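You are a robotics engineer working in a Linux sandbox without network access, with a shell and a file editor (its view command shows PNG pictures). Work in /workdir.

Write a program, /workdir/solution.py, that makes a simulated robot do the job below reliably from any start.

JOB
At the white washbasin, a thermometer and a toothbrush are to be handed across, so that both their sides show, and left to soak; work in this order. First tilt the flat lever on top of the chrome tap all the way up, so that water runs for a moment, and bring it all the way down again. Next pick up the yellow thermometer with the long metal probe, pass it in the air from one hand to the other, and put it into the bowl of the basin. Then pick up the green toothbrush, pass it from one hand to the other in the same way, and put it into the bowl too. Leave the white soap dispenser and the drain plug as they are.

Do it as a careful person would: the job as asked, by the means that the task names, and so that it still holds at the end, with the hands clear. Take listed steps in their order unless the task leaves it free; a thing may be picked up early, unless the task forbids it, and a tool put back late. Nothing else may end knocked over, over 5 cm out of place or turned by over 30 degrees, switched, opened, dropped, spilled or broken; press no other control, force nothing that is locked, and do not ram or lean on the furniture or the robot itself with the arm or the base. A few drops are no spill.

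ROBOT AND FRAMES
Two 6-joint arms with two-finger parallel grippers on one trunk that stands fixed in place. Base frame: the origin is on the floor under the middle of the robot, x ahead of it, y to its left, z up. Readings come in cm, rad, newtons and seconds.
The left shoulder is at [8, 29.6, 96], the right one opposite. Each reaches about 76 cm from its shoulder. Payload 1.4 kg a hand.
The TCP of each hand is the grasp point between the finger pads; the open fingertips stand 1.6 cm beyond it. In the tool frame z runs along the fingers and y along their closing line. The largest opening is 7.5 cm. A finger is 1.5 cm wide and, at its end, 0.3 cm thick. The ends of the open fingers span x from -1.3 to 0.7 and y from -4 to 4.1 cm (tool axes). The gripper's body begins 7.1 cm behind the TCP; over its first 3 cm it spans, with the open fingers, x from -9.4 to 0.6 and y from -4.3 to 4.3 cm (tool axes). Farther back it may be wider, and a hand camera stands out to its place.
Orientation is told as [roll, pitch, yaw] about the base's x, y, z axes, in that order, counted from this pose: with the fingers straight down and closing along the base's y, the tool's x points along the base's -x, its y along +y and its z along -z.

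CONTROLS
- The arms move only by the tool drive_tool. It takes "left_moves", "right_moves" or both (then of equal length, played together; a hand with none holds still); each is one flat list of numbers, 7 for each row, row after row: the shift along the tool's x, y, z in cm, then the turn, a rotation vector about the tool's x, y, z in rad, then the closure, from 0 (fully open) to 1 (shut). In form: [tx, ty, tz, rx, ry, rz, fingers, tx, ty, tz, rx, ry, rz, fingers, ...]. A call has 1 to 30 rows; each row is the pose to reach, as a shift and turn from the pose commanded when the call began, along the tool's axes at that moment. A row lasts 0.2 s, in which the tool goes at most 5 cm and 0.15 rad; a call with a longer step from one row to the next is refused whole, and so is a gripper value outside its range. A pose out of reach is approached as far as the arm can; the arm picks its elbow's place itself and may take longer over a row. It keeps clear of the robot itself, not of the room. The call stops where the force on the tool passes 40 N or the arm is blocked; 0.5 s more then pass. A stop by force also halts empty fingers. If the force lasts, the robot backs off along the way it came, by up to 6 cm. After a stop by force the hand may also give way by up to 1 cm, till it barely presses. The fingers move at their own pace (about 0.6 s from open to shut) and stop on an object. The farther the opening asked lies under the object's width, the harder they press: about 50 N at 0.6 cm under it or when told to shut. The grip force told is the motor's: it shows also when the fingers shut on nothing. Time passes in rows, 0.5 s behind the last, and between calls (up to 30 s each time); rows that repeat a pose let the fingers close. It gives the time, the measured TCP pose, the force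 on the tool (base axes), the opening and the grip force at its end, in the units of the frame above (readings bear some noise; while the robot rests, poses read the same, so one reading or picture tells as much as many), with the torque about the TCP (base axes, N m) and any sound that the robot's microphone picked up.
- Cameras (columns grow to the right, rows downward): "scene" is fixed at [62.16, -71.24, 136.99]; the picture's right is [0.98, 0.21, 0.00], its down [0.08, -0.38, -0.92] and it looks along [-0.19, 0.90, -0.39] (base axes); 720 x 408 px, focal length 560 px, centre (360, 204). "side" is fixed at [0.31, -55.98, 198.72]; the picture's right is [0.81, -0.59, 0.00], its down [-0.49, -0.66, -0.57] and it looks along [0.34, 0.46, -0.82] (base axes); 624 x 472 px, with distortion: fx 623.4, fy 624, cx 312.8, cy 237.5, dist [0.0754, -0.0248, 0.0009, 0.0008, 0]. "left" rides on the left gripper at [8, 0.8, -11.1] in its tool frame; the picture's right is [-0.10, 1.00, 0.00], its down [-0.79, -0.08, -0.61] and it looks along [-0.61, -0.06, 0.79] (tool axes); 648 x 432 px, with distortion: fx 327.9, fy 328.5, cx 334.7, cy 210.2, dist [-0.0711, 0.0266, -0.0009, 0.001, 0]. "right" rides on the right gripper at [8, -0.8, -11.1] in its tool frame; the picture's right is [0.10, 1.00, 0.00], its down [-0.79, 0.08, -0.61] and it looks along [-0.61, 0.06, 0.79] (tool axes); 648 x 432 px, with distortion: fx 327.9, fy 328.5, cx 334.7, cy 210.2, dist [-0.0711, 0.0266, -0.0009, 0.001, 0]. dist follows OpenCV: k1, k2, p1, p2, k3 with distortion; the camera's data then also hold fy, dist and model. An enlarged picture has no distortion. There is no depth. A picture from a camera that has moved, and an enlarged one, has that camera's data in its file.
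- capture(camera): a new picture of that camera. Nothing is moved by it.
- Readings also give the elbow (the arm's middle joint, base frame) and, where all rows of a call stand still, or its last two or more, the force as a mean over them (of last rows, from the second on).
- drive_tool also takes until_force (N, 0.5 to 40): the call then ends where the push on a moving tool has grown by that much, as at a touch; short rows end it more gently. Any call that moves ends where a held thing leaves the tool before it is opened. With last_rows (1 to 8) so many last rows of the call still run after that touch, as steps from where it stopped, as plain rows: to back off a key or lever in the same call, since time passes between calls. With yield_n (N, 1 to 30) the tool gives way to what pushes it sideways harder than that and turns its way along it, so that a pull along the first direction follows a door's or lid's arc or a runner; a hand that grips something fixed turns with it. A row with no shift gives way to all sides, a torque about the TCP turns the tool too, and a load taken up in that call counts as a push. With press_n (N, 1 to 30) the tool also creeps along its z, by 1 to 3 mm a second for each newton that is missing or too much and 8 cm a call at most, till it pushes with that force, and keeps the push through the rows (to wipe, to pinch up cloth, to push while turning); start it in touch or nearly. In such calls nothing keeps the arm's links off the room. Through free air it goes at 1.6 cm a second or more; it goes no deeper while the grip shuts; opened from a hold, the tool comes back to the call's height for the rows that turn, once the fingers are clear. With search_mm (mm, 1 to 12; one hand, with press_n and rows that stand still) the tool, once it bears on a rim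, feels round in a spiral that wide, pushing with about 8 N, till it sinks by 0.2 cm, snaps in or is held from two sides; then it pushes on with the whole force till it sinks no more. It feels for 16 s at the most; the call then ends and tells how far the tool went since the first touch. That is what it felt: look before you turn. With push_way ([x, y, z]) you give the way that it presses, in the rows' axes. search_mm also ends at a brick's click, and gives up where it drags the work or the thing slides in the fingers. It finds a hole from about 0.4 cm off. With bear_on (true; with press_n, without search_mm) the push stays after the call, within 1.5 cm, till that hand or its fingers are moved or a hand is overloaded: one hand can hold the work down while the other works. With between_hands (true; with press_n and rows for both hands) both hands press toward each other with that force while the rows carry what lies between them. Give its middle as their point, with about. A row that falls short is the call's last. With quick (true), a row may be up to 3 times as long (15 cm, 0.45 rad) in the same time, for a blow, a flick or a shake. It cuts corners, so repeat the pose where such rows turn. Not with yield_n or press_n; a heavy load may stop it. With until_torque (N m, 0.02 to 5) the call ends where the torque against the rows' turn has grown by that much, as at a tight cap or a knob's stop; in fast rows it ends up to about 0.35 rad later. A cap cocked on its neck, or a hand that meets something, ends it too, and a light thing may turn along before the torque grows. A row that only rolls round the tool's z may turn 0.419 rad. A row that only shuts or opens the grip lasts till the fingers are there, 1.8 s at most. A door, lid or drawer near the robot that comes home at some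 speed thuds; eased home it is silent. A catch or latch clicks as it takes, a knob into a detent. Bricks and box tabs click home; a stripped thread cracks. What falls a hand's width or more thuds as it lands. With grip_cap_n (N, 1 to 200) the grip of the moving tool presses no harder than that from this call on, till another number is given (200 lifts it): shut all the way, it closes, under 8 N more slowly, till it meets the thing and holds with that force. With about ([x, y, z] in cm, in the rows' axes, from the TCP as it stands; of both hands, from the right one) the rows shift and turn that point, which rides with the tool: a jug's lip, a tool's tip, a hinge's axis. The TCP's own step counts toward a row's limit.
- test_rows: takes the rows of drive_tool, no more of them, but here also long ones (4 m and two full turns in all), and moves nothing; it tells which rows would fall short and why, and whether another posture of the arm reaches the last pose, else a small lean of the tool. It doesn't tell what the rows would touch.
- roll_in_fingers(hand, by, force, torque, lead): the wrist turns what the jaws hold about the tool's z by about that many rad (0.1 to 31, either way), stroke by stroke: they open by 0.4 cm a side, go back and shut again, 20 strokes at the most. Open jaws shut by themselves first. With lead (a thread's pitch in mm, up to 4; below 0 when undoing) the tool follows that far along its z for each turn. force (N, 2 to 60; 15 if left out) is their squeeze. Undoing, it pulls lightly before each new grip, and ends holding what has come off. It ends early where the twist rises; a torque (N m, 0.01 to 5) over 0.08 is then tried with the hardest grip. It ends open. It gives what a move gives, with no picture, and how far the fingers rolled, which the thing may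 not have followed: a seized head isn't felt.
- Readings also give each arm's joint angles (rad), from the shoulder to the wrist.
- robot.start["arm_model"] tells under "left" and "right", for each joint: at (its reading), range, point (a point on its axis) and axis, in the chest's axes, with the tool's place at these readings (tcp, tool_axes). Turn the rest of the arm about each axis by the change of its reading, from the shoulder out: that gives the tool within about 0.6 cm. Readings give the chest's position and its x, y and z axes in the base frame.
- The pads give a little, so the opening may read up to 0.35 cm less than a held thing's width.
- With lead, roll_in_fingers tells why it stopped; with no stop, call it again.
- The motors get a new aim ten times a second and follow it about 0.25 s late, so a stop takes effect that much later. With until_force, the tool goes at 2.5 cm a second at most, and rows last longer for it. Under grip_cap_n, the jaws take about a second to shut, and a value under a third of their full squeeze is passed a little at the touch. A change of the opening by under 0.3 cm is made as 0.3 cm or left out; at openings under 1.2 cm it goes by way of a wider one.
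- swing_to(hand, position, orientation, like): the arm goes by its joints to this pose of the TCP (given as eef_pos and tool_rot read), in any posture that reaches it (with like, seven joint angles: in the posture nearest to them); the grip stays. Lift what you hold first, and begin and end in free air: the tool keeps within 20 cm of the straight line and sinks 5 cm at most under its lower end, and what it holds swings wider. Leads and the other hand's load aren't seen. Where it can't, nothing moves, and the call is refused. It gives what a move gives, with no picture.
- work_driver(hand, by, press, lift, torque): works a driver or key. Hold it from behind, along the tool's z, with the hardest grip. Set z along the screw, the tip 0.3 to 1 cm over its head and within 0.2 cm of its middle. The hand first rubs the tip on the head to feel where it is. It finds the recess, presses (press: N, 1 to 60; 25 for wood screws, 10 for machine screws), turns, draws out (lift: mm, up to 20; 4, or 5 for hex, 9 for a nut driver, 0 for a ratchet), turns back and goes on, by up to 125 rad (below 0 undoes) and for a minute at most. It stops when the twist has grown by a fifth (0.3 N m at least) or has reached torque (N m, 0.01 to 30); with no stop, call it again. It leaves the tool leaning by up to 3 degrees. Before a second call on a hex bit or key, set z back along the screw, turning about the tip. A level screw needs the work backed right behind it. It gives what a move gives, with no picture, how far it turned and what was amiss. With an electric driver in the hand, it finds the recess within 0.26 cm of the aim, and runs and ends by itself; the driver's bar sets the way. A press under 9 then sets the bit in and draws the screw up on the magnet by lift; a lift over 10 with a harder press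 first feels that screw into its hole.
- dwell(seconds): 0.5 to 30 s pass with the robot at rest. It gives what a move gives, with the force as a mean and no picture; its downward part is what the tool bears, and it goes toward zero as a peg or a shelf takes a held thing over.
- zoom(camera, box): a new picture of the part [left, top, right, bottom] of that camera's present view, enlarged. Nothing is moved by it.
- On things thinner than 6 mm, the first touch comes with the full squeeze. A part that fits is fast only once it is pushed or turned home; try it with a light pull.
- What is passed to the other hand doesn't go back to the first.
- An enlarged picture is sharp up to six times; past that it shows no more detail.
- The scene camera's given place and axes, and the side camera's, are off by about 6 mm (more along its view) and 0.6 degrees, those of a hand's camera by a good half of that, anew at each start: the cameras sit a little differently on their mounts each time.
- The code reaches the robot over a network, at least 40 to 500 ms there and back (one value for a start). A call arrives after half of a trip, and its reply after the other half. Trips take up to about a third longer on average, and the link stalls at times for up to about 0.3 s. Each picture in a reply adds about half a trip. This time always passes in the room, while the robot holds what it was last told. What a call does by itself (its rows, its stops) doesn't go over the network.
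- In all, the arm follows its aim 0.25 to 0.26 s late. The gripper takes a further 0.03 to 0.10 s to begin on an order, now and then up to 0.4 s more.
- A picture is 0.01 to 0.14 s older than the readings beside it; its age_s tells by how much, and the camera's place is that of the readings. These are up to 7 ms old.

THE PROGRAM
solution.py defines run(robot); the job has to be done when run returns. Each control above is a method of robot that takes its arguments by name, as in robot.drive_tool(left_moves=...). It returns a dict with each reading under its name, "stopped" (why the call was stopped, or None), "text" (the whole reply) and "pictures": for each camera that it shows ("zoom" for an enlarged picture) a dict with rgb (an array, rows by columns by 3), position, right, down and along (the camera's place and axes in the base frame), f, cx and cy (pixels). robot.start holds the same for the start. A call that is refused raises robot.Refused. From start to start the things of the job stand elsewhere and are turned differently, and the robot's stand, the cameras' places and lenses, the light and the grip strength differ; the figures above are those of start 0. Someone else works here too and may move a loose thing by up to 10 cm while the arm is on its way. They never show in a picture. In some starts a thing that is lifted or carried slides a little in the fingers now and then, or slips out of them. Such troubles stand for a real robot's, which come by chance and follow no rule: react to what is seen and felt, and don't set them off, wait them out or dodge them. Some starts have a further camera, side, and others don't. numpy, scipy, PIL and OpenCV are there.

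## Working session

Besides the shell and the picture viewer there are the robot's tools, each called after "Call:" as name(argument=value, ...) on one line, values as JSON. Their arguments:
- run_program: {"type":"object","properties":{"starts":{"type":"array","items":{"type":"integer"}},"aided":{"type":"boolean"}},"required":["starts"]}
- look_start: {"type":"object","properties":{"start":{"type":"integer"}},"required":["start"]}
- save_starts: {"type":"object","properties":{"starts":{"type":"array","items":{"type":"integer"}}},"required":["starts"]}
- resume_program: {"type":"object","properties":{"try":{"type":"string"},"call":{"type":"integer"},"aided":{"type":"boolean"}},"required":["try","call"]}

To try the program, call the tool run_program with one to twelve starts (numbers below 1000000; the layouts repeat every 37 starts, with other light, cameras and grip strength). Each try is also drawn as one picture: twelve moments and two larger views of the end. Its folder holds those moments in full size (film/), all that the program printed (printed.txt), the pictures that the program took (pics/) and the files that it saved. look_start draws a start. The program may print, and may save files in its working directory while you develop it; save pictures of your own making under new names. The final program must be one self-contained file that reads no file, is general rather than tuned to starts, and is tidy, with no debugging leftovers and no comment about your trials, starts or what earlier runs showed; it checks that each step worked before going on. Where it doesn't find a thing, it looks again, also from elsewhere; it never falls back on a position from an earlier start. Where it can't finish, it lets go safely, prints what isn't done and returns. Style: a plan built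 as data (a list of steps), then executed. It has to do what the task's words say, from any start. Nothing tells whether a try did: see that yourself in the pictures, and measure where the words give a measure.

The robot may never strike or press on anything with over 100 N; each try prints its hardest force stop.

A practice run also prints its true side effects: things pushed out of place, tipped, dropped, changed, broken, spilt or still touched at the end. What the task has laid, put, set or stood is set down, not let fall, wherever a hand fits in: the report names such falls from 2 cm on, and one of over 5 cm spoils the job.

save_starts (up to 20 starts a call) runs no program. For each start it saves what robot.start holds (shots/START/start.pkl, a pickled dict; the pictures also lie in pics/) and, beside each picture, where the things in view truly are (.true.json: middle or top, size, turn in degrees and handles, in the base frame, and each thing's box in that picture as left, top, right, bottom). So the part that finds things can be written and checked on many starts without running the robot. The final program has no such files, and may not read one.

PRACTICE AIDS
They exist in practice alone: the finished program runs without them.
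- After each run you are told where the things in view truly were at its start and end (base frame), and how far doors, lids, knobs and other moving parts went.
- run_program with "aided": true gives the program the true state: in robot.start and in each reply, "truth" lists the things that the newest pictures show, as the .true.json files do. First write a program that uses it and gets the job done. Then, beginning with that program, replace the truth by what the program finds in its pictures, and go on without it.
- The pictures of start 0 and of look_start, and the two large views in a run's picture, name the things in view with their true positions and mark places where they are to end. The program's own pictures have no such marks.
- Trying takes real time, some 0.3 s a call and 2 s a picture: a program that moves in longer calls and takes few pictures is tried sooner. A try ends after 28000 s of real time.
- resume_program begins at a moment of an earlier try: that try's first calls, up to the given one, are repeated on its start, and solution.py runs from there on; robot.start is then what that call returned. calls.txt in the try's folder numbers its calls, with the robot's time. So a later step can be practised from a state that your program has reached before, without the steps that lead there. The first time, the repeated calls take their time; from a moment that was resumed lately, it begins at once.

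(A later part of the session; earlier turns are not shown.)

Call:
run_program(starts=[128,131,132,133,136,137,139,140,142,143,144,145], aided=true)

```text
start 128: the program ran to its end; ended at 245 s after 100 calls; force stops 0; side effects: none; picture: runs/014_start128/film.png
truly, at the start (base frame, cm): basin tap lever middle [65.4, 1.8, 100.6], turned to -0.0 degrees (shut 0.0, open 28.0); bath thermometer middle [56.9, 14.5, 86.3], turned -61.0 degrees; washbasin middle [55.2, -8.9, 79.8], turned 45.0 degrees; toothbrush middle [51.5, 11.4, 86.6], turned 135.0 degrees; bath thermometer button middle [53.1, 21.6, 87.2], slid to -0.0 (shut 0.0, open 0.3); toilet roll middle [38.9, 28.3, 67.7], turned 45.0 degrees; washstand upper drawer middle [46.8, -17.2, 67.9], slid to 0.0 (shut 0.0, open 26.0); flush plate small button middle [31.8, 43.7, 103.8], slid to -0.0 (shut 0.0, open 0.3); pop-up plug middle [55.5, -11.0, 77.7], slid to 0.0 (shut 0.0, open 1.4); flush plate large button middle [24.9, 50.5, 103.8], slid to -0.0 (shut 0.0, open 0.3); basin tap collar middle [66.6, 3.0, 98.9], turned to -0.0 degrees (shut -45.0, open 45.0)
truly, at the end (base frame, cm): basin tap lever middle [65.4, 1.8, 100.6], turned to -0.0 degrees (shut 0.0, open 28.0); bath thermometer middle [51.1, -16.2, 76.8], turned -44.0 degrees; washbasin middle [55.2, -8.9, 79.8], turned 45.0 degrees; toothbrush middle [47.7, -16.1, 76.8], turned 136.0 degrees; flush plate small button middle [31.8, 43.7, 103.8], slid to -0.0 (shut 0.0, open 0.3); toilet roll middle [38.9, 28.3, 67.7], turned 45.0 degrees; bath thermometer button middle [45.2, -10.7, 76.2], slid to -0.0 (shut 0.0, open 0.3); flush plate large button middle [24.9, 50.5, 103.8], slid to -0.0 (shut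 0.0, open 0.3); pop-up plug middle [55.5, -11.0, 77.7], slid to 0.0 (shut 0.0, open 1.4); basin tap collar middle [66.6, 3.0, 98.9], turned to 0.1 degrees (shut -45.0, open 45.0); washstand upper drawer middle [46.8, -17.2, 67.9], slid to 0.0 (shut 0.0, open 26.0); white hand soap dispenser pump middle [84.6, -11.8, 102.7], slid to -0.0 (shut 0.0, open 1.4); hand soap dispenser middle [83.8, -11.4, 92.9], turned 45.0 degrees
truly, parts that move: basin tap lever turns from 0 (shut) to 28 (open) degrees: -0 at the start, -0 to 28 on the way, -0 at the end; bath thermometer button slides from 0 (shut) to 3 (open) mm: -0 at the start, -0 to -0 on the way, -0 at the end; washstand upper drawer slides from 0 (shut) to 260 (open) mm: 0 at the start, 0 to 0 on the way, 0 at the end; flush plate small button slides from 0 (shut) to 3 (open) mm: -0 at the start, -0 to -0 on the way, -0 at the end; pop-up plug slides from 0 (shut) to 14 (open) mm: 0 at the start, 0 to 0 on the way, 0 at the end; flush plate large button slides from 0 (shut) to 3 (open) mm: -0 at the start, -0 to -0 on the way, -0 at the end; basin tap collar turns from -45 (shut) to 45 (open) degrees: -0 at the start, -0 to 0.1 on the way, 0.1 at the end; white hand soap dispenser pump slides from 0 (shut) to 14 (open) mm: -0 at the start, -0 to -0 on the way, -0 at the end

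start 131: the program ran to its end; ended at 241 s after 97 calls; force stops 0; side effects: none; picture: runs/014_start131/film.png
truly, at the start (base frame, cm): basin tap lever middle [65.4, 1.8, 100.6], turned to -0.0 degrees (shut 0.0, open 28.0); bath thermometer middle [55.6, 17.1, 86.3], turned -36.0 degrees; washbasin middle [55.2, -8.9, 79.8], turned 45.0 degrees; toothbrush middle [48.3, 14.7, 86.6], turned 135.0 degrees; bath thermometer button middle [49.1, 21.8, 87.3], slid to -0.0 (shut 0.0, open 0.3); toilet roll middle [38.9, 28.3, 67.7], turned 45.0 degrees; washstand upper drawer middle [46.8, -17.2, 67.9], slid to 0.0 (shut 0.0, open 26.0); flush plate small button middle [31.8, 43.7, 103.8], slid to -0.0 (shut 0.0, open 0.3); pop-up plug middle [55.5, -11.0, 77.7], slid to 0.0 (shut 0.0, open 1.4); flush plate large button middle [24.9, 50.5, 103.8], slid to -0.0 (shut 0.0, open 0.3); basin tap collar middle [66.6, 3.0, 98.9], turned to -0.0 degrees (shut -45.0, open 45.0)
truly, at the end (base frame, cm): basin tap lever middle [65.4, 1.8, 100.6], turned to 0.0 degrees (shut 0.0, open 28.0); bath thermometer middle [47.7, -13.7, 76.8], turned -45.0 degrees; washbasin middle [55.2, -8.9, 79.8], turned 45.0 degrees; toothbrush middle [47.5, -16.3, 76.9], turned 135.0 degrees; flush plate small button middle [31.8, 43.7, 103.8], slid to -0.0 (shut 0.0, open 0.3); toilet roll middle [38.9, 28.3, 67.7], turned 45.0 degrees; flush plate large button middle [24.9, 50.5, 103.8], slid to -0.0 (shut 0.0, open 0.3); pop-up plug middle [55.5, -11.0, 77.7], slid to 0.0 (shut 0.0, open 1.4); basin tap collar middle [66.6, 3.0, 98.9], turned to 0.1 degrees (shut -45.0, open 45.0); washstand upper drawer middle [46.8, -17.2, 67.9], slid to 0.0 (shut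 0.0, open 26.0); white hand soap dispenser pump middle [81.4, -8.6, 102.7], slid to -0.0 (shut 0.0, open 1.4); hand soap dispenser middle [80.5, -8.1, 92.9], turned 45.0 degrees
truly, parts that move: basin tap lever turns from 0 (shut) to 28 (open) degrees: -0 at the start, -0 to 28 on the way, 0 at the end; bath thermometer button slides from 0 (shut) to 3 (open) mm: -0 at the start, -0 to 0.5 on the way, -0 at the end; washstand upper drawer slides from 0 (shut) to 260 (open) mm: 0 at the start, 0 to 0 on the way, 0 at the end; flush plate small button slides from 0 (shut) to 3 (open) mm: -0 at the start, -0 to -0 on the way, -0 at the end; pop-up plug slides from 0 (shut) to 14 (open) mm: 0 at the start, 0 to 0 on the way, 0 at the end; flush plate large button slides from 0 (shut) to 3 (open) mm: -0 at the start, -0 to -0 on the way, -0 at the end; basin tap collar turns from -45 (shut) to 45 (open) degrees: -0 at the start, -0 to 0.1 on the way, 0.1 at the end; white hand soap dispenser pump slides from 0 (shut) to 14 (open) mm: -0 at the start, -0 to -0 on the way, -0 at the end

start 132: the program ran to its end; ended at 217 s after 96 calls; force stops 0; side effects: none; picture: runs/014_start132/film.png
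truly, at the start (base frame, cm): basin tap lever middle [68.9, -1.8, 100.6], turned to -0.0 degrees (shut 0.0, open 28.0); bath thermometer middle [60.9, 9.8, 86.3], turned 135.0 degrees; washbasin middle [58.8, -12.4, 79.8], turned 45.0 degrees; toothbrush middle [57.5, 5.4, 86.6], turned 135.0 degrees; toilet roll middle [42.4, 24.7, 67.7], turned 45.0 degrees; flush plate small button middle [35.3, 40.1, 103.8], slid to -0.0 (shut 0.0, open 0.3); washstand upper drawer middle [50.3, -20.8, 67.9], slid to 0.0 (shut 0.0, open 26.0); pop-up plug middle [59.0, -14.5, 77.7], slid to 0.0 (shut 0.0, open 1.4); flush plate large button middle [28.5, 47.0, 103.8], slid to -0.0 (shut 0.0, open 0.3); bath thermometer button middle [66.6, 4.1, 87.3], slid to -0.0 (shut 0.0, open 0.3); basin tap collar middle [70.1, -0.6, 98.9], turned to -0.0 degrees (shut -45.0, open 45.0)
truly, at the end (base frame, cm): basin tap lever middle [68.9, -1.8, 100.6], turned to 0.0 degrees (shut 0.0, open 28.0); bath thermometer middle [52.7, -18.5, 76.8], turned 132.0 degrees; washbasin middle [58.8, -12.4, 79.8], turned 45.0 degrees; toothbrush middle [47.2, -15.0, 77.1], turned -50.0 degrees; flush plate small button middle [35.3, 40.1, 103.8], slid to -0.0 (shut 0.0, open 0.3); toilet roll middle [42.4, 24.7, 67.7], turned 45.0 degrees; flush plate large button middle [28.5, 47.0, 103.8], slid to -0.0 (shut 0.0, open 0.3); bath thermometer button middle [58.0, -24.6, 76.3], slid to -0.0 (shut 0.0, open 0.3); pop-up plug middle [59.0, -14.5, 77.7], slid to 0.0 (shut 0.0, open 1.4); basin tap collar middle [70.1, -0.6, 98.9], turned to 0.2 degrees (shut -45.0, open 45.0); washstand upper drawer middle [50.3, -20.8, 67.9], slid to 0.0 (shut 0.0, open 26.0); white hand soap dispenser pump middle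 [90.7, -18.4, 102.7], slid to -0.0 (shut 0.0, open 1.4)
truly, parts that move: basin tap lever turns from 0 (shut) to 28 (open) degrees: -0 at the start, -0 to 28 on the way, 0 at the end; flush plate small button slides from 0 (shut) to 3 (open) mm: -0 at the start, -0 to -0 on the way, -0 at the end; washstand upper drawer slides from 0 (shut) to 260 (open) mm: 0 at the start, 0 to 0 on the way, 0 at the end; pop-up plug slides from 0 (shut) to 14 (open) mm: 0 at the start, 0 to 0 on the way, 0 at the end; flush plate large button slides from 0 (shut) to 3 (open) mm: -0 at the start, -0 to -0 on the way, -0 at the end; bath thermometer button slides from 0 (shut) to 3 (open) mm: -0 at the start, -0 to -0 on the way, -0 at the end; basin tap collar turns from -45 (shut) to 45 (open) degrees: -0 at the start, -0 to 0.2 on the way, 0.2 at the end; white hand soap dispenser pump slides from 0 (shut) to 14 (open) mm: -0 at the start, -0 to -0 on the way, -0 at the end

start 133: the program ran to its end; ended at 241 s after 105 calls; force stops 0; side effects: none; picture: runs/014_start133/film.png
truly, at the start (base frame, cm): basin tap lever middle [68.9, -1.8, 100.6], turned to -0.0 degrees (shut 0.0, open 28.0); bath thermometer middle [60.1, 12.0, 86.3], turned -36.0 degrees; washbasin middle [58.8, -12.4, 79.8], turned 45.0 degrees; toothbrush middle [53.1, 11.0, 86.6], turned -44.0 degrees; bath thermometer button middle [53.6, 16.7, 87.3], slid to -0.0 (shut 0.0, open 0.3); toilet roll middle [42.4, 24.7, 67.7], turned 45.0 degrees; flush plate small button middle [35.3, 40.1, 103.8], slid to -0.0 (shut 0.0, open 0.3); washstand upper drawer middle [50.3, -20.8, 67.9], slid to 0.0 (shut 0.0, open 26.0); pop-up plug middle [59.0, -14.5, 77.7], slid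 to 0.0 (shut 0.0, open 1.4); flush plate large button middle [28.5, 47.0, 103.8], slid to -0.0 (shut 0.0, open 0.3); basin tap collar middle [70.1, -0.6, 98.9], turned to -0.0 degrees (shut -45.0, open 45.0)
truly, at the end (base frame, cm): basin tap lever middle [68.9, -1.8, 100.6], turned to -0.0 degrees (shut 0.0, open 28.0); bath thermometer middle [52.0, -13.3, 76.8], turned 105.0 degrees; washbasin middle [58.8, -12.4, 79.8], turned 45.0 degrees; toothbrush middle [50.0, -13.2, 76.9], turned 105.0 degrees; flush plate small button middle [35.3, 40.1, 103.8], slid to -0.0 (shut 0.0, open 0.3); toilet roll middle [42.4, 24.7, 67.7], turned 45.0 degrees; bath thermometer button middle [54.0, -21.1, 76.2], slid to -0.0 (shut 0.0, open 0.3); flush plate large button middle [28.5, 47.0, 103.8], slid to -0.0 (shut 0.0, open 0.3); pop-up plug middle [59.0, -14.5, 77.6], slid to 0.0 (shut 0.0, open 1.4); basin tap collar middle [70.1, -0.6, 98.9], turned to -0.0 degrees (shut -45.0, open 45.0); washstand upper drawer middle [50.3, -20.8, 67.9], slid to 0.0 (shut 0.0, open 26.0); white hand soap dispenser pump middle [88.8, -16.1, 102.7], slid to -0.0 (shut 0.0, open 1.4); hand soap dispenser middle [88.0, -15.6, 92.9], turned 45.0 degrees
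truly, parts that move: basin tap lever turns from 0 (shut) to 28 (open) degrees: -0 at the start, -0 to 28 on the way, -0 at the end; bath thermometer button slides from 0 (shut) to 3 (open) mm: -0 at the start, -0 to -0 on the way, -0 at the end; flush plate small button slides from 0 (shut) to 3 (open) mm: -0 at the start, -0 to -0 on the way, -0 at the end; washstand upper drawer slides from 0 (shut) to 260 (open) mm: 0 at the start, 0 to 0 on the way, 0 at the end; pop-up plug slides from 0 (shut) to 14 (open) mm: 0 at the start, 0 to 0 on the way, 0 at the end; flush plate large button slides from 0 (shut) to 3 (open) mm: -0 at the start, -0 to -0 on the way, -0 at the end; basin tap collar turns from -45 (shut) to 45 (open) degrees: -0 at the start, -0.1 to -0 on the way, -0 at the end; white hand soap dispenser pump slides from 0 (shut) to 14 (open) mm: -0 at the start, -0 to -0 on the way, -0 at the end

start 136: the program ran to its end; ended at 218 s after 98 calls; force stops 0; side effects: none; picture: runs/014_start136/film.png
truly, at the start (base frame, cm): basin tap lever middle [68.9, -1.8, 100.6], turned to -0.0 degrees (shut 0.0, open 28.0); bath thermometer middle [60.3, 9.3, 86.4], turned -36.0 degrees; washbasin middle [58.8, -12.4, 79.8], turned 45.0 degrees; toothbrush middle [56.3, 6.7, 86.6], turned 135.0 degrees; bath thermometer button middle [53.8, 14.1, 87.3], slid to -0.0 (shut 0.0, open 0.3); toilet roll middle [42.4, 24.7, 67.7], turned 45.0 degrees; flush plate small button middle [35.3, 40.1, 103.8], slid to -0.0 (shut 0.0, open 0.3); washstand upper drawer middle [50.3, -20.8, 67.9], slid to 0.0 (shut 0.0, open 26.0); pop-up plug middle [59.0, -14.5, 77.7], slid to 0.0 (shut 0.0, open 1.4); flush plate large button middle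 [28.5, 47.0, 103.8], slid to -0.0 (shut 0.0, open 0.3); basin tap collar middle [70.1, -0.6, 98.9], turned to -0.0 degrees (shut -45.0, open 45.0)
truly, at the end (base frame, cm): basin tap lever middle [68.9, -1.8, 100.6], turned to -0.0 degrees (shut 0.0, open 28.0); bath thermometer middle [54.2, -19.7, 76.8], turned -45.0 degrees; washbasin middle [58.8, -12.4, 79.8], turned 45.0 degrees; toothbrush middle [51.0, -19.8, 77.0], turned 132.0 degrees; flush plate small button middle [35.3, 40.1, 103.8], slid to -0.0 (shut 0.0, open 0.3); toilet roll middle [42.4, 24.7, 67.7], turned 45.0 degrees; flush plate large button middle [28.5, 47.0, 103.8], slid to -0.0 (shut 0.0, open 0.3); bath thermometer button middle [48.5, -14.0, 76.2], slid to -0.0 (shut 0.0, open 0.3); pop-up plug middle [59.0, -14.5, 77.7], slid to 0.0 (shut 0.0, open 1.4); basin tap collar middle [70.1, -0.6, 98.9], turned to -0.1 degrees (shut -45.0, open 45.0); washstand upper drawer middle [50.3, -20.8, 67.9], slid to 0.0 (shut 0.0, open 26.0); white hand soap dispenser pump middle [89.3, -16.7, 102.7], slid to -0.0 (shut 0.0, open 1.4); hand soap dispenser middle [88.5, -16.2, 92.9], turned 45.0 degrees
truly, parts that move: basin tap lever turns from 0 (shut) to 28 (open) degrees: -0 at the start, -0 to 28 on the way, -0 at the end; bath thermometer button slides from 0 (shut) to 3 (open) mm: -0 at the start, -0 to -0 on the way, -0 at the end; flush plate small button slides from 0 (shut) to 3 (open) mm: -0 at the start, -0 to -0 on the way, -0 at the end; washstand upper drawer slides from 0 (shut) to 260 (open) mm: 0 at the start, 0 to 0 on the way, 0 at the end; pop-up plug slides from 0 (shut) to 14 (open) mm: 0 at the start, 0 to 0 on the way, 0 at the end; flush plate large button slides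 from 0 (shut) to 3 (open) mm: -0 at the start, -0 to -0 on the way, -0 at the end; basin tap collar turns from -45 (shut) to 45 (open) degrees: -0 at the start, -0.1 to -0 on the way, -0.1 at the end; white hand soap dispenser pump slides from 0 (shut) to 14 (open) mm: -0 at the start, -0 to -0 on the way, -0 at the end

start 137: the program ran to its end; ended at 218 s after 95 calls; force stops 0; side effects: none; picture: runs/014_start137/film.png
truly, at the start (base frame, cm): basin tap lever middle [65.4, 1.8, 100.6], turned to -0.0 degrees (shut 0.0, open 28.0); bath thermometer middle [56.9, 11.9, 86.4], turned -42.0 degrees; washbasin middle [55.2, -8.9, 79.8], turned 45.0 degrees; toothbrush middle [47.8, 15.2, 86.6], turned 135.0 degrees; bath thermometer button middle [50.9, 17.2, 87.3], slid to -0.0 (shut 0.0, open 0.3); toilet roll middle [38.9, 28.3, 67.7], turned 45.0 degrees; washstand upper drawer middle [46.8, -17.2, 67.9], slid to 0.0 (shut 0.0, open 26.0); flush plate small button middle [31.8, 43.7, 103.8], slid to -0.0 (shut 0.0, open 0.3); pop-up plug middle [55.5, -11.0, 77.7], slid to 0.0 (shut 0.0, open 1.4); flush plate large button middle [24.9, 50.5, 103.8], slid to -0.0 (shut 0.0, open 0.3); basin tap collar middle [66.6, 3.0, 98.9], turned to -0.0 degrees (shut -45.0, open 45.0)
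truly, at the end (base frame, cm): basin tap lever middle [65.4, 1.8, 100.6], turned to 0.0 degrees (shut 0.0, open 28.0); bath thermometer middle [48.7, -12.2, 76.7], turned -45.0 degrees; washbasin middle [55.2, -8.9, 79.8], turned 45.0 degrees; toothbrush middle [48.8, -15.0, 76.8], turned 136.0 degrees; flush plate small button middle [31.8, 43.7, 103.8], slid to -0.0 (shut 0.0, open 0.3); toilet roll middle [38.9, 28.3, 67.7], turned 45.0 degrees; flush plate large button middle [24.9, 50.5, 103.8], slid to -0.0 (shut 0.0, open 0.3); pop-up plug middle [55.5, -11.0, 77.7], slid to 0.0 (shut 0.0, open 1.4); bath thermometer button middle [42.9, -6.6, 76.3], slid to -0.0 (shut 0.0, open 0.3); basin tap collar middle [66.6, 3.0, 98.9], turned to -0.0 degrees (shut -45.0, open 45.0); washstand upper drawer middle [46.8, -17.2, 67.9], slid to 0.0 (shut 0.0, open 26.0); white hand soap dispenser pump middle [80.9, -8.1, 102.7], slid to -0.0 (shut 0.0, open 1.4); hand soap dispenser middle [80.1, -7.6, 92.9], turned 45.0 degrees
truly, parts that move: basin tap lever turns from 0 (shut) to 28 (open) degrees: -0 at the start, -0 to 28 on the way, 0 at the end; bath thermometer button slides from 0 (shut) to 3 (open) mm: -0 at the start, -0 to -0 on the way, -0 at the end; washstand upper drawer slides from 0 (shut) to 260 (open) mm: 0 at the start, 0 to 0 on the way, 0 at the end; flush plate small button slides from 0 (shut) to 3 (open) mm: -0 at the start, -0 to -0 on the way, -0 at the end; pop-up plug slides from 0 (shut) to 14 (open) mm: 0 at the start, 0 to 0 on the way, 0 at the end; flush plate large button slides from 0 (shut) to 3 (open) mm: -0 at the start, -0 to -0 on the way, -0 at the end; basin tap collar turns from -45 (shut) to 45 (open) degrees: -0 at the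 start, -0 to -0 on the way, -0 at the end; white hand soap dispenser pump slides from 0 (shut) to 14 (open) mm: -0 at the start, -0 to -0 on the way, -0 at the end

start 139: the program ran to its end; ended at 390 s after 166 calls; force stops 0; side effects: none; picture: runs/014_start139/film.png
truly, at the start (base frame, cm): basin tap lever middle [65.4, 1.8, 100.6], turned to -0.0 degrees (shut 0.0, open 28.0); bath thermometer middle [52.3, 16.9, 86.4], turned 138.0 degrees; washbasin middle [55.2, -8.9, 79.8], turned 45.0 degrees; toothbrush middle [47.9, 15.0, 86.6], turned 135.0 degrees; toilet roll middle [38.9, 28.3, 67.7], turned 45.0 degrees; washstand upper drawer middle [46.8, -17.2, 67.9], slid to 0.0 (shut 0.0, open 26.0); pop-up plug middle [55.5, -11.0, 77.7], slid to 0.0 (shut 0.0, open 1.4); flush plate small button middle [31.8, 43.7, 103.8], slid to -0.0 (shut 0.0, open 0.3); flush plate large button middle [24.9, 50.5, 103.8], slid to -0.0 (shut 0.0, open 0.3); basin tap collar middle [66.6, 3.0, 98.9], turned to -0.0 degrees (shut -45.0, open 45.0)
truly, at the end (base frame, cm): basin tap lever middle [65.4, 1.8, 100.6], turned to -0.0 degrees (shut 0.0, open 28.0); bath thermometer middle [49.5, -15.3, 76.8], turned 149.0 degrees; washbasin middle [55.2, -8.9, 79.8], turned 45.0 degrees; toothbrush middle [46.2, -4.5, 81.0], turned -148.0 degrees; flush plate small button middle [31.8, 43.7, 103.8], slid to -0.0 (shut 0.0, open 0.3); flush plate large button middle [24.9, 50.5, 103.8], slid to -0.0 (shut 0.0, open 0.3); pop-up plug middle [55.5, -11.0, 77.6], slid to 0.03 (shut 0.0, open 1.4); basin tap collar middle [66.6, 3.0, 98.9], turned to 0.2 degrees (shut -45.0, open 45.0); washstand upper drawer middle [46.8, -17.2,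 67.9], slid to 0.0 (shut 0.0, open 26.0); white hand soap dispenser pump middle [81.0, -8.2, 102.7], slid to -0.0 (shut 0.0, open 1.4); hand soap dispenser middle [80.2, -7.8, 92.9], turned 45.0 degrees
truly, parts that move: basin tap lever turns from 0 (shut) to 28 (open) degrees: -0 at the start, -0 to 28 on the way, -0 at the end; washstand upper drawer slides from 0 (shut) to 260 (open) mm: 0 at the start, 0 to 0 on the way, 0 at the end; pop-up plug slides from 0 (shut) to 14 (open) mm: 0 at the start, 0 to 0.3 on the way, 0.3 at the end; flush plate small button slides from 0 (shut) to 3 (open) mm: -0 at the start, -0 to -0 on the way, -0 at the end; flush plate large button slides from 0 (shut) to 3 (open) mm: -0 at the start, -0 to -0 on the way, -0 at the end; basin tap collar turns from -45 (shut) to 45 (open) degrees: -0 at the start, -0 to 0.2 on the way, 0.2 at the end; white hand soap dispenser pump slides from 0 (shut) to 14 (open) mm: -0 at the start, -0 to -0 on the way, -0 at the end; bath thermometer button slides from 0 (shut) to 3 (open) mm: -0 at the start, -0 to -0 on the way, -0 at the end

start 140: the program ran to its end; ended at 237 s after 98 calls; force stops 0; side effects: none; picture: runs/014_start140/film.png
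truly, at the start (base frame, cm): basin tap lever middle [65.4, 1.8, 100.6], turned to -0.0 degrees (shut 0.0, open 28.0); bath thermometer middle [55.2, 15.5, 86.3], turned 135.0 degrees; washbasin middle [55.2, -8.9, 79.8], turned 45.0 degrees; toothbrush middle [51.8, 11.1, 86.6], turned 135.0 degrees; toilet roll middle [38.9, 28.3, 67.7], turned 45.0 degrees; washstand upper drawer middle [46.8, -17.2, 67.9], slid to 0.0 (shut 0.0, open 26.0); bath thermometer button middle [60.9, 9.8, 87.3], slid to -0.0 (shut 0.0, open 0.3); pop-up plug middle [55.5, -11.0, 77.7], slid to 0.0 (shut 0.0, open 1.4); flush plate small button middle [31.8, 43.7, 103.8], slid to -0.0 (shut 0.0, open 0.3); flush plate large button middle [24.9, 50.5, 103.8], slid to -0.0 (shut 0.0, open 0.3); basin tap collar middle [66.6, 3.0, 98.9], turned to -0.0 degrees (shut -45.0, open 45.0)
truly, at the end (base frame, cm): basin tap lever middle [65.4, 1.8, 100.6], turned to 0.0 degrees (shut 0.0, open 28.0); bath thermometer middle [50.2, -15.4, 76.7], turned 134.0 degrees; washbasin middle [55.2, -8.9, 79.8], turned 45.0 degrees; toothbrush middle [46.1, -3.9, 77.4], turned -152.0 degrees; flush plate small button middle [31.8, 43.7, 103.8], slid to -0.0 (shut 0.0, open 0.3); toilet roll middle [38.9, 28.3, 67.7], turned 45.0 degrees; flush plate large button middle [24.9, 50.5, 103.8], slid to -0.0 (shut 0.0, open 0.3); pop-up plug middle [55.5, -11.0, 77.7], slid to 0.0 (shut 0.0, open 1.4); bath thermometer button middle [55.7, -21.3, 76.3], slid to -0.0 (shut 0.0, open 0.3); basin tap collar middle [66.6, 3.0, 98.9], turned to 0.0 degrees (shut -45.0, open 45.0); washstand upper drawer middle [46.8, -17.2, 67.9], slid to 0.0 (shut 0.0, open 26.0); white hand soap dispenser pump middle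 [84.9, -12.1, 102.7], slid to -0.0 (shut 0.0, open 1.4); hand soap dispenser middle [84.1, -11.7, 92.9], turned 45.0 degrees
truly, parts that move: basin tap lever turns from 0 (shut) to 28 (open) degrees: -0 at the start, -0 to 28 on the way, 0 at the end; washstand upper drawer slides from 0 (shut) to 260 (open) mm: 0 at the start, 0 to 0 on the way, 0 at the end; bath thermometer button slides from 0 (shut) to 3 (open) mm: -0 at the start, -0 to -0 on the way, -0 at the end; pop-up plug slides from 0 (shut) to 14 (open) mm: 0 at the start, 0 to 0 on the way, 0 at the end; flush plate small button slides from 0 (shut) to 3 (open) mm: -0 at the start, -0 to -0 on the way, -0 at the end; flush plate large button slides from 0 (shut) to 3 (open) mm: -0 at the start, -0 to -0 on the way, -0 at the end; basin tap collar turns from -45 (shut) to 45 (open) degrees: -0 at the start, -0 to -0 on the way, 0 at the end; white hand soap dispenser pump slides from 0 (shut) to 14 (open) mm: -0 at the start, -0 to -0 on the way, -0 at the end

start 142: the program ran to its end; ended at 249 s after 100 calls; force stops 0; side effects: none; picture: runs/014_start142/film.png
truly, at the start (base frame, cm): basin tap lever middle [65.4, 1.8, 100.6], turned to -0.0 degrees (shut 0.0, open 28.0); bath thermometer middle [53.2, 16.5, 86.4], turned 141.0 degrees; washbasin middle [55.2, -8.9, 79.8], turned 45.0 degrees; toothbrush middle [52.1, 10.8, 86.6], turned 135.0 degrees; toilet roll middle [38.9, 28.3, 67.7], turned 45.0 degrees; bath thermometer button middle [59.5, 11.5, 87.3], slid to -0.0 (shut 0.0, open 0.3); washstand upper drawer middle [46.8, -17.2, 67.9], slid to 0.0 (shut 0.0, open 26.0); pop-up plug middle [55.5, -11.0, 77.7], slid to 0.0 (shut 0.0, open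 1.4); flush plate small button middle [31.8, 43.7, 103.8], slid to -0.0 (shut 0.0, open 0.3); flush plate large button middle [24.9, 50.5, 103.8], slid to -0.0 (shut 0.0, open 0.3); basin tap collar middle [66.6, 3.0, 98.9], turned to -0.0 degrees (shut -45.0, open 45.0)
truly, at the end (base frame, cm): basin tap lever middle [65.4, 1.8, 100.6], turned to -0.0 degrees (shut 0.0, open 28.0); bath thermometer middle [49.8, -15.8, 76.8], turned 149.0 degrees; washbasin middle [55.2, -8.9, 79.8], turned 45.0 degrees; toothbrush middle [45.8, -5.1, 77.4], turned -135.0 degrees; flush plate small button middle [31.8, 43.7, 103.8], slid to -0.0 (shut 0.0, open 0.3); toilet roll middle [38.9, 28.3, 67.7], turned 45.0 degrees; flush plate large button middle [24.9, 50.5, 103.8], slid to -0.0 (shut 0.0, open 0.3); pop-up plug middle [55.5, -11.0, 77.7], slid to 0.0 (shut 0.0, open 1.4); bath thermometer button middle [56.7, -19.9, 76.2], slid to -0.0 (shut 0.0, open 0.3); basin tap collar middle [66.6, 3.0, 98.9], turned to 0.1 degrees (shut -45.0, open 45.0); washstand upper drawer middle [46.8, -17.2, 67.9], slid to 0.0 (shut 0.0, open 26.0); white hand soap dispenser pump middle [85.2, -12.5, 102.7], slid to -0.0 (shut 0.0, open 1.4); hand soap dispenser middle [84.4, -12.0, 92.9], turned 45.0 degrees
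truly, parts that move: basin tap lever turns from 0 (shut) to 28 (open) degrees: -0 at the start, -0 to 28 on the way, -0 at the end; bath thermometer button slides from 0 (shut) to 3 (open) mm: -0 at the start, -0 to -0 on the way, -0 at the end; washstand upper drawer slides from 0 (shut) to 260 (open) mm: 0 at the start, 0 to 0 on the way, 0 at the end; pop-up plug slides from 0 (shut) to 14 (open) mm: 0 at the start, 0 to 0 on the way, 0 at the end; flush plate small button slides from 0 (shut) to 3 (open) mm: -0 at the start, -0 to -0 on the way, -0 at the end; flush plate large button slides from 0 (shut) to 3 (open) mm: -0 at the start, -0 to -0 on the way, -0 at the end; basin tap collar turns from -45 (shut) to 45 (open) degrees: -0 at the start, -0 to 0.1 on the way, 0.1 at the end; white hand soap dispenser pump slides from 0 (shut) to 14 (open) mm: -0 at the start, -0 to -0 on the way, -0 at the end

start 143: the program ran to its end; ended at 255 s after 94 calls; force stops 0; side effects: none; picture: runs/014_start143/film.png
truly, at the start (base frame, cm): basin tap lever middle [65.4, 1.8, 100.6], turned to -0.0 degrees (shut 0.0, open 28.0); bath thermometer middle [53.5, 19.9, 86.3], turned 125.0 degrees; washbasin middle [55.2, -8.9, 79.8], turned 45.0 degrees; toothbrush middle [53.8, 9.2, 86.6], turned 135.0 degrees; bath thermometer button middle [58.1, 13.3, 87.3], slid to -0.0 (shut 0.0, open 0.3); toilet roll middle [38.9, 28.3, 67.7], turned 45.0 degrees; washstand upper drawer middle [46.8, -17.2, 67.9], slid to 0.0 (shut 0.0, open 26.0); pop-up plug middle [55.5, -11.0, 77.7], slid to 0.0 (shut 0.0, open 1.4); flush plate small button middle [31.8, 43.7, 103.8], slid to -0.0 (shut 0.0, open 0.3); flush plate large button middle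 [24.9, 50.5, 103.8], slid to -0.0 (shut 0.0, open 0.3); basin tap collar middle [66.6, 3.0, 98.9], turned to -0.0 degrees (shut -45.0, open 45.0)
truly, at the end (base frame, cm): basin tap lever middle [65.4, 1.7, 100.6], turned to 0.0 degrees (shut 0.0, open 28.0); bath thermometer middle [50.1, -15.9, 76.8], turned 149.0 degrees; washbasin middle [55.2, -8.9, 79.8], turned 45.0 degrees; toothbrush middle [46.4, -3.8, 77.5], turned -150.0 degrees; flush plate small button middle [31.8, 43.7, 103.8], slid to -0.0 (shut 0.0, open 0.3); toilet roll middle [38.9, 28.3, 67.7], turned 45.0 degrees; flush plate large button middle [24.9, 50.5, 103.8], slid to -0.0 (shut 0.0, open 0.3); pop-up plug middle [55.5, -11.0, 77.6], slid to 0.0 (shut 0.0, open 1.4); bath thermometer button middle [57.0, -20.1, 76.2], slid to -0.0 (shut 0.0, open 0.3); basin tap collar middle [66.6, 3.0, 98.9], turned to 0.4 degrees (shut -45.0, open 45.0); washstand upper drawer middle [46.8, -17.2, 67.9], slid to 0.0 (shut 0.0, open 26.0); white hand soap dispenser pump middle [86.9, -14.3, 102.7], slid to -0.0 (shut 0.0, open 1.4)
truly, parts that move: basin tap lever turns from 0 (shut) to 28 (open) degrees: -0 at the start, -0 to 28 on the way, 0 at the end; bath thermometer button slides from 0 (shut) to 3 (open) mm: -0 at the start, -0 to -0 on the way, -0 at the end; washstand upper drawer slides from 0 (shut) to 260 (open) mm: 0 at the start, 0 to 0 on the way, 0 at the end; pop-up plug slides from 0 (shut) to 14 (open) mm: 0 at the start, 0 to 0 on the way, 0 at the end; flush plate small button slides from 0 (shut) to 3 (open) mm: -0 at the start, -0 to -0 on the way, -0 at the end; flush plate large button slides from 0 (shut) to 3 (open) mm: -0 at the start, -0 to -0 on the way, -0 at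 the end; basin tap collar turns from -45 (shut) to 45 (open) degrees: -0 at the start, -0 to 0.4 on the way, 0.4 at the end; white hand soap dispenser pump slides from 0 (shut) to 14 (open) mm: -0 at the start, -0 to -0 on the way, -0 at the end

start 144: the program ran to its end; ended at 215 s after 93 calls; force stops 0; side effects: none; picture: runs/014_start144/film.png
truly, at the start (base frame, cm): basin tap lever middle [65.4, 1.8, 100.6], turned to -0.0 degrees (shut 0.0, open 28.0); bath thermometer middle [59.0, 13.1, 86.3], turned -54.0 degrees; washbasin middle [55.2, -8.9, 79.8], turned 45.0 degrees; toothbrush middle [52.2, 11.3, 86.6], turned -44.0 degrees; bath thermometer button middle [54.3, 19.7, 87.2], slid to -0.0 (shut 0.0, open 0.3); toilet roll middle [38.9, 28.3, 67.7], turned 45.0 degrees; washstand upper drawer middle [46.8, -17.2, 67.9], slid to 0.0 (shut 0.0, open 26.0); pop-up plug middle [55.5, -11.0, 77.7], slid to 0.0 (shut 0.0, open 1.4); flush plate small button middle [31.8, 43.7, 103.8], slid to -0.0 (shut 0.0, open 0.3); flush plate large button middle [24.9, 50.5, 103.8], slid to -0.0 (shut 0.0, open 0.3); basin tap collar middle [66.6, 3.0, 98.9], turned to -0.0 degrees (shut -45.0, open 45.0)
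truly, at the end (base frame, cm): basin tap lever middle [65.4, 1.8, 100.6], turned to 0.0 degrees (shut 0.0, open 28.0); bath thermometer middle [50.2, -15.9, 76.8], turned -44.0 degrees; washbasin middle [55.2, -8.9, 79.8], turned 45.0 degrees; toothbrush middle [49.8, -6.1, 76.6], turned -3.0 degrees; flush plate small button middle [31.8, 43.7, 103.8], slid to -0.0 (shut 0.0, open 0.3); toilet roll middle [38.9, 28.3, 67.7], turned 45.0 degrees; bath thermometer button middle [44.4, -10.3, 76.2], slid to -0.0 (shut 0.0, open 0.3); flush plate large button middle [24.9, 50.5, 103.8], slid to -0.0 (shut 0.0, open 0.3); pop-up plug middle [55.5, -11.0, 77.7], slid to 0.0 (shut 0.0, open 1.4); basin tap collar middle [66.6, 3.0, 98.9], turned to -0.0 degrees (shut -45.0, open 45.0); washstand upper drawer middle [46.8, -17.2, 67.9], slid to 0.0 (shut 0.0, open 26.0)
truly, parts that move: basin tap lever turns from 0 (shut) to 28 (open) degrees: -0 at the start, -0 to 28 on the way, 0 at the end; bath thermometer button slides from 0 (shut) to 3 (open) mm: -0 at the start, -0 to -0 on the way, -0 at the end; washstand upper drawer slides from 0 (shut) to 260 (open) mm: 0 at the start, 0 to 0 on the way, 0 at the end; pop-up plug slides from 0 (shut) to 14 (open) mm: 0 at the start, 0 to 0 on the way, 0 at the end; flush plate small button slides from 0 (shut) to 3 (open) mm: -0 at the start, -0 to -0 on the way, -0 at the end; flush plate large button slides from 0 (shut) to 3 (open) mm: -0 at the start, -0 to -0 on the way, -0 at the end; basin tap collar turns from -45 (shut) to 45 (open) degrees: -0 at the start, -0 to -0 on the way, -0 at the end; white hand soap dispenser pump slides from 0 (shut) to 14 (open) mm: -0 at the start, -0 to -0 on the way, -0 at the end

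start 145: the program ran to its end; ended at 211 s after 93 calls; force stops 0; side effects: none; picture: runs/014_start145/film.png
truly, at the start (base frame, cm): basin tap lever middle [65.4, 1.8, 100.6], turned to -0.0 degrees (shut 0.0, open 28.0); bath thermometer middle [54.6, 14.8, 86.4], turned -49.0 degrees; washbasin middle [55.2, -8.9, 79.8], turned 45.0 degrees; toothbrush middle [50.9, 12.5, 86.6], turned -44.0 degrees; bath thermometer button middle [49.3, 20.9, 87.3], slid to -0.0 (shut 0.0, open 0.3); toilet roll middle [38.9, 28.3, 67.7], turned 45.0 degrees; washstand upper drawer middle [46.8, -17.2, 67.9], slid to 0.0 (shut 0.0, open 26.0); pop-up plug middle [55.5, -11.0, 77.7], slid to 0.0 (shut 0.0, open 1.4); flush plate small button middle [31.8, 43.7, 103.8], slid to -0.0 (shut 0.0, open 0.3); flush plate large button middle [24.9, 50.5, 103.8], slid to -0.0 (shut 0.0, open 0.3); basin tap collar middle [66.6, 3.0, 98.9], turned to -0.0 degrees (shut -45.0, open 45.0)
truly, at the end (base frame, cm): basin tap lever middle [65.4, 1.8, 100.6], turned to 0.0 degrees (shut 0.0, open 28.0); bath thermometer middle [50.6, -15.9, 76.8], turned -45.0 degrees; washbasin middle [55.2, -8.9, 79.8], turned 45.0 degrees; toothbrush middle [50.3, -5.8, 76.7], turned -3.0 degrees; flush plate small button middle [31.8, 43.7, 103.8], slid to -0.0 (shut 0.0, open 0.3); toilet roll middle [38.9, 28.3, 67.7], turned 45.0 degrees; flush plate large button middle [24.9, 50.5, 103.8], slid to -0.0 (shut 0.0, open 0.3); bath thermometer button middle [44.9, -10.3, 76.2], slid to -0.0 (shut 0.0, open 0.3); pop-up plug middle [55.5, -11.0, 77.7], slid to 0.0 (shut 0.0, open 1.4); basin tap collar middle [66.6, 3.0, 98.9], turned to 0.0 degrees (shut -45.0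, open 45.0); washstand upper drawer middle [46.8, -17.2, 67.9], slid to 0.0 (shut 0.0, open 26.0); white hand soap dispenser pump middle [87.3, -15.0, 102.7], slid to -0.0 (shut 0.0, open 1.4)
truly, parts that move: basin tap lever turns from 0 (shut) to 28 (open) degrees: -0 at the start, -0 to 28 on the way, 0 at the end; bath thermometer button slides from 0 (shut) to 3 (open) mm: -0 at the start, -0 to -0 on the way, -0 at the end; washstand upper drawer slides from 0 (shut) to 260 (open) mm: 0 at the start, 0 to 0 on the way, 0 at the end; pop-up plug slides from 0 (shut) to 14 (open) mm: 0 at the start, 0 to 0 on the way, 0 at the end; flush plate small button slides from 0 (shut) to 3 (open) mm: -0 at the start, -0 to -0 on the way, -0 at the end; flush plate large button slides from 0 (shut) to 3 (open) mm: -0 at the start, -0 to -0 on the way, -0 at the end; basin tap collar turns from -45 (shut) to 45 (open) degrees: -0 at the start, -0 to -0 on the way, 0 at the end; white hand soap dispenser pump slides from 0 (shut) to 14 (open) mm: -0 at the start, -0 to -0 on the way, -0 at the end
```

```bash
cd /workdir; for d in runs/014_*; do echo $d $(grep -cE "!|FAIL|RAISE|False|None" $d/dbg.txt); done; grep -E "!|FAIL|RAISE|False|None" runs/014_*/dbg.txt | grep -v start139 | cut -c1-220 | head -40; echo; awk '/STEP pick_up thermometer/{f=1} f' runs/014_start139/dbg.txt | cut -c1-170 | head -220
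```

```text
runs/014_start128 0
runs/014_start131 0
runs/014_start132 0
runs/014_start133 1
runs/014_start136 1
runs/014_start137 0
runs/014_start139 31
runs/014_start140 0
runs/014_start142 2
runs/014_start143 0
runs/014_start144 0
runs/014_start145 0
runs/014_start133/dbg.txt:  close_in left False
runs/014_start136/dbg.txt:   ! 10 stopped in row 3 (right hand): the arm was blocked (hand on something outside); the commanded pose is now the measured one ['stopped in row 3 (right hand): the arm was blocked (hand on s
runs/014_start142/dbg.txt:   ! 8 stopped in row 8 (right hand): the arm was blocked (hand on something outside); the commanded pose is now the measured one ['stopped in row 8 (right hand): the arm was blocked (hand on so
runs/014_start142/dbg.txt:   ! 10 stopped in row 3 (right hand): the arm was blocked (hand on something outside); the commanded pose is now the measured one ['stopped in row 3 (right hand): the arm was blocked (hand on s

STEP pick_up thermometer call 90 t 213.8
  plan_pick 0.8s ('[2.6 0.2 1.2] x[ 0.74  0.05 -0.67] z[-0.65 -0.18 -0.74]', np.float64(4.8))
  look 92 left 23 19 at [-0.81 20.71 91.81] step [ 0.01 -0.01  0.01] [ 0.  0. -0.]
    spot thermometer [ 0.6 14.3 86.3] 94 v5.5 err [ 0.46 -0.55 -0.05] yaw 1 tilt 2
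    spot toothbrush [-4.2 18.1 86.3] 91 v3.7 err [ 0.47 -0.8  -0.31] yaw 1 tilt 0
  look 95 left 23 14 at [-0.42 18.82 89.7 ] step [0. 0. 0.] [0. 0. 0.]
    spot thermometer [ 0.4 14.1 86.3] 94 v6.9 err [ 0.3  -0.73 -0.08] yaw 1 tilt 2
    spot toothbrush [-4.3 18.1 86.3] 91 v3.7 err [ 0.33 -0.85 -0.3 ] yaw 1 tilt 0
  close_in left True
  grip 98 left 1.9 -> 2.59 53.2 at [ 0.65 16.52 87.33] moved [ 0.18 -0.07 -0.05] F [-1.2  1.2  3.8]
  take_up left True
  look 100 left 23 15 at [-0.01 18.69 90.59] step [0. 0. 0.] [0. 0. 0.]
    fit hand 0.92 [-0.45  0.1  -0.26] [ 3. -0. -2.] err [ 0.68 -1.01 -0.13] yaw 0 tilt 2
STEP pass_across thermometer call 100 t 229.4
  plan_pass 0.2s [-21.1   9.7  93.1] x[-0.98  0.03  0.18] z[-0.05 -0.99 -0.16]
  look 102 left 467 26 at [-20.52  10.07  92.36] step [-0.02  0.05 -0.4 ] [ 0.1 -0.2  1.9]
    fit hand 0.91 [ 0.1  -0.    0.03] [-2. -0.  1.] err [ 0.64 -0.92  0.11] yaw 1 tilt 92
  look 104 right 267 29 at [-23.54   2.82  92.25] step [-0.51  0.09  0.41] [1.2 0.2 0.5]
    fit offer 0.99 [ 0.93 -0.29  0.45] [0. 7. 1.] err [-0.09 -0.56  0.03] yaw 8 tilt 91
  look 107 right  0 at [-21.47   5.6   91.23] step [-0.    0.    0.06] [0. 0. 0.]
    fit offer 0.88 [ 1.76 -0.3   0.5 ] [ 0. -4.  0.] err [-0.02  0.77  0.24] yaw -3 tilt 91
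  look 109 right  0 at [-19.36   7.33  91.21] step [0. 0. 0.] [0. 0. 0.]
    fit offer 0.82 [ 1.82 -0.28  0.44] [ 0. -3.  1.] err [-0.14  0.7   0.35] yaw -2 tilt 91
  grip 110 right 1.9 -> 2.56 52.4 at [-19.4    7.37  91.15] moved [-0.04  0.04 -0.06] F [-0.2 -1.1  0.4]
  grip 111 left 5.1 -> 5.05 0.1 at [-20.45  10.01  92.32] moved [ 0.01 -0.04  0.24] F [-0.3  0.6  2.2]
  grip 113 right 0 -> 2.55 53.0 at [-18.89   7.06  91.85] moved [ 0.55 -0.34  0.75] F [-1.8  1.   1.9]
STEP lay_in_bowl thermometer call 113 t 259.8
  grip 115 left 7.5 -> 7.5 0.0 at [-8.72 34.98 96.05] moved [-0.06 -0.01  0.04] F [-0.8 -0.  -2.9]
  look 116 right 2467 37 at [-18.87   6.65  91.74] step [-0.46 -0.04 -0.12] [ 0.  -0.3  0.1]
    fit hand 0.97 [-0.12  0.11  0.41] [ 1.  3. -0.] err [0.09 0.25 0.12] yaw 1 tilt 90
  plan_lay 3.5s [-23.7  -6.9  76.6] x[-0.26  0.97  0.  ] z[0. 0. 1.]
  look 118 right 2 4 at [-22.52  -9.1   82.9 ] step [0. 0. 0.] [0. 0. 0.]
    fit hand 1.00 [-0.15 -0.03  0.03] [ 1. -1.  0.] err [ 0.37 -0.58 -0.39] yaw 0 tilt 179
  grip 122 right 4.0 -> 4.04 0.1 at [-23.31  -8.52  78.65] moved [ 0.05 -0.02  0.01] F [-0.   0.1  2.2]
  look 124 right 2 6 at [-22.79  -6.68  85.58] step [0.   0.02 0.02] [ 0. -0. -0.]
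    spot thermometer [-23.   -7.6  77.6] 103 v7.9 err [ 0.94 -1.48  0.51] yaw 0 tilt 176
STEP pick_up toothbrush call 124 t 288.2
  grip 126 right 7.5 -> 7.5 0.1 at [-33.06  -0.01 105.94] moved [-0.11  0.06 -0.14] F [ 0.1  1.3 -1.9]
  plan_pick 1.2s ('[3.4 0.  1.1] x[ 0.84 -0.   -0.54] z[-0.54  0.   -0.84]', np.float64(3.2))
  look 128 left 23 21 at [-4.01 24.85 92.22] step [-0.01 -0.    0.01] [ 0. -0. -0.]
    spot toothbrush [-3.9 18.5 86.3] 90 v4.8 err [ 0.81 -0.41 -0.32] yaw 0 tilt 0
  look 132 left 23 20 at [-3.82 23.53 89.94] step [-0. -0.  0.] [ 0. -0. -0.]
    spot toothbrush [-4.1 18.5 86.3] 90 v5.7 err [ 0.65 -0.42 -0.33] yaw -0 tilt 0
  close_in left True
  grip 135 left 0 -> 1.06 53.6 at [-3.9  21.67 87.14] moved [-0.06 -0.02 -0.  ] F [-3.3  3.5  2.9]
  take_up left True
  look 137 left 23 21 at [-4.43 21.94 90.34] step [0. 0. 0.] [0. 0. 0.]
    fit hand 0.82 [ 0.14 -0.03 -0.01] [ 2. -2. -0.] err [ 0.62 -0.43 -0.16] yaw -0 tilt 1
STEP pass_across toothbrush call 137 t 310.9
  plan_pass 0.3s [-21.7   9.6  93.2] x[-0.98  0.13  0.17] z[-0.15 -0.98 -0.12]
  look 140 left 467 27 at [-21.26   9.23  92.67] step [0.18 0.01 0.16] [-0.2  0.5  0. ]
    fit hand 0.84 [0.14 0.03 0.03] [ 2. -1. -0.] err [ 0.54 -0.85  0.22] yaw -2 tilt 88
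  look 142 right 267 32 at [-24.17   2.12  92.64] step [-0.04  0.11  0.05] [-0.   0.1 -0.1]
    fit offer 0.99 [-0.05 -0.3  -0.12] [-0.  9. -0.] err [ 0.25 -1.27 -0.  ] yaw 7 tilt 88
  look 145 right  0 at [-21.35   3.74  91.28] step [-0.01  0.    0.02] [ 0. -0.  0.]
    fit offer 0.87 [-0.53 -0.28  0.99] [ 0.  3. -0.] err [ 1.53 -0.55 -0.16] yaw 1 tilt 88
  look 149 right  0 at [-17.3    5.88  91.69] step [-0.   -0.    0.01] [ 0. -0.  0.]
    fit offer 0.85 [-0.07 -0.26  0.57] [ 0.  4. -0.] err [ 0.91 -0.56 -0.12] yaw 1 tilt 88
  grip 150 right 0 -> 1.06 52.6 at [-17.3    5.88  91.59] moved [-0.01  0.01 -0.1 ] F [-1.1  0.9  1.6]
  grip 151 left 3.6 -> 3.55 0.2 at [-21.12   9.25  92.93] moved [-0.01  0.05 -0.06] F [-0.  -1.1  0.6]
  grip 153 right 0 -> 1.06 52.8 at [-16.54   5.42  92.13] moved [ 0.76 -0.46  0.54] F [-2.9  0.4  1. ]
STEP lay_in_bowl toothbrush call 153 t 346.3
  grip 155 left 7.5 -> 7.5 0.1 at [-8.66 35.06 95.89] moved [-0.    0.02 -0.03] F [ 1.4 -1.1  0.1]
  look 156 right 1267 35 at [-16.72   4.91  92.16] step [-0.38  0.01 -0.45] [ 0.  -0.2  0.2]
    fit hand 0.59 [ 0.3   0.01 -0.03] [-0. -1.  0.] err [ 0.5  -0.92  0.04] yaw 1 tilt 89
    fit hand 0.63 [ 2.14  0.02 -0.01] [ 1. -2.  0.] err [ 0.67 -0.97  0.03] yaw 0 tilt 89
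  plan_lay 3.1s [-16.3   9.3  77.3] x[-0.97  0.26  0.  ] z[0. 0. 1.]
  look 159 right 025 14 at [-13.81   8.66  82.03] step [1.01 0.41 0.05] [-0.  -0.7  1.3]
    fit hand 0.60 [ 0.22  0.03 -0.07] [ 1.  1. -1.] err [ 0.51  0.77 -0.21] yaw -2 tilt 176
    fit hand 0.61 [ 2.04  0.03 -0.05] [ 2.  0. -1.] err [ 0.69  0.73 -0.28] yaw -2 tilt 176
  grip 162 right 2.6 -> 2.56 0.1 at [-14.     8.54  77.82] moved [-0.01 -0.04 -0.04] F [-5.5  1.7  1.4]
  look 164 right 025 26 at [-14.97   8.63  84.67] step [ 0.06 -0.19 -0.01] [0.1 0.2 0. ]
    spot toothbrush [-13.7   8.7  78.5] 165 v0.4 err [ 3.36  0.27 -2.58] yaw -2 tilt 177
STEP stand_back call 164 t 380.2
  grip 166 right 7.5 -> 7.5 0.1 at [-32.78  -0.06 106.24] moved [-0.06  0.04  0.09] F [ 2.6 -2.1  1.2]
END 166 389.7
```

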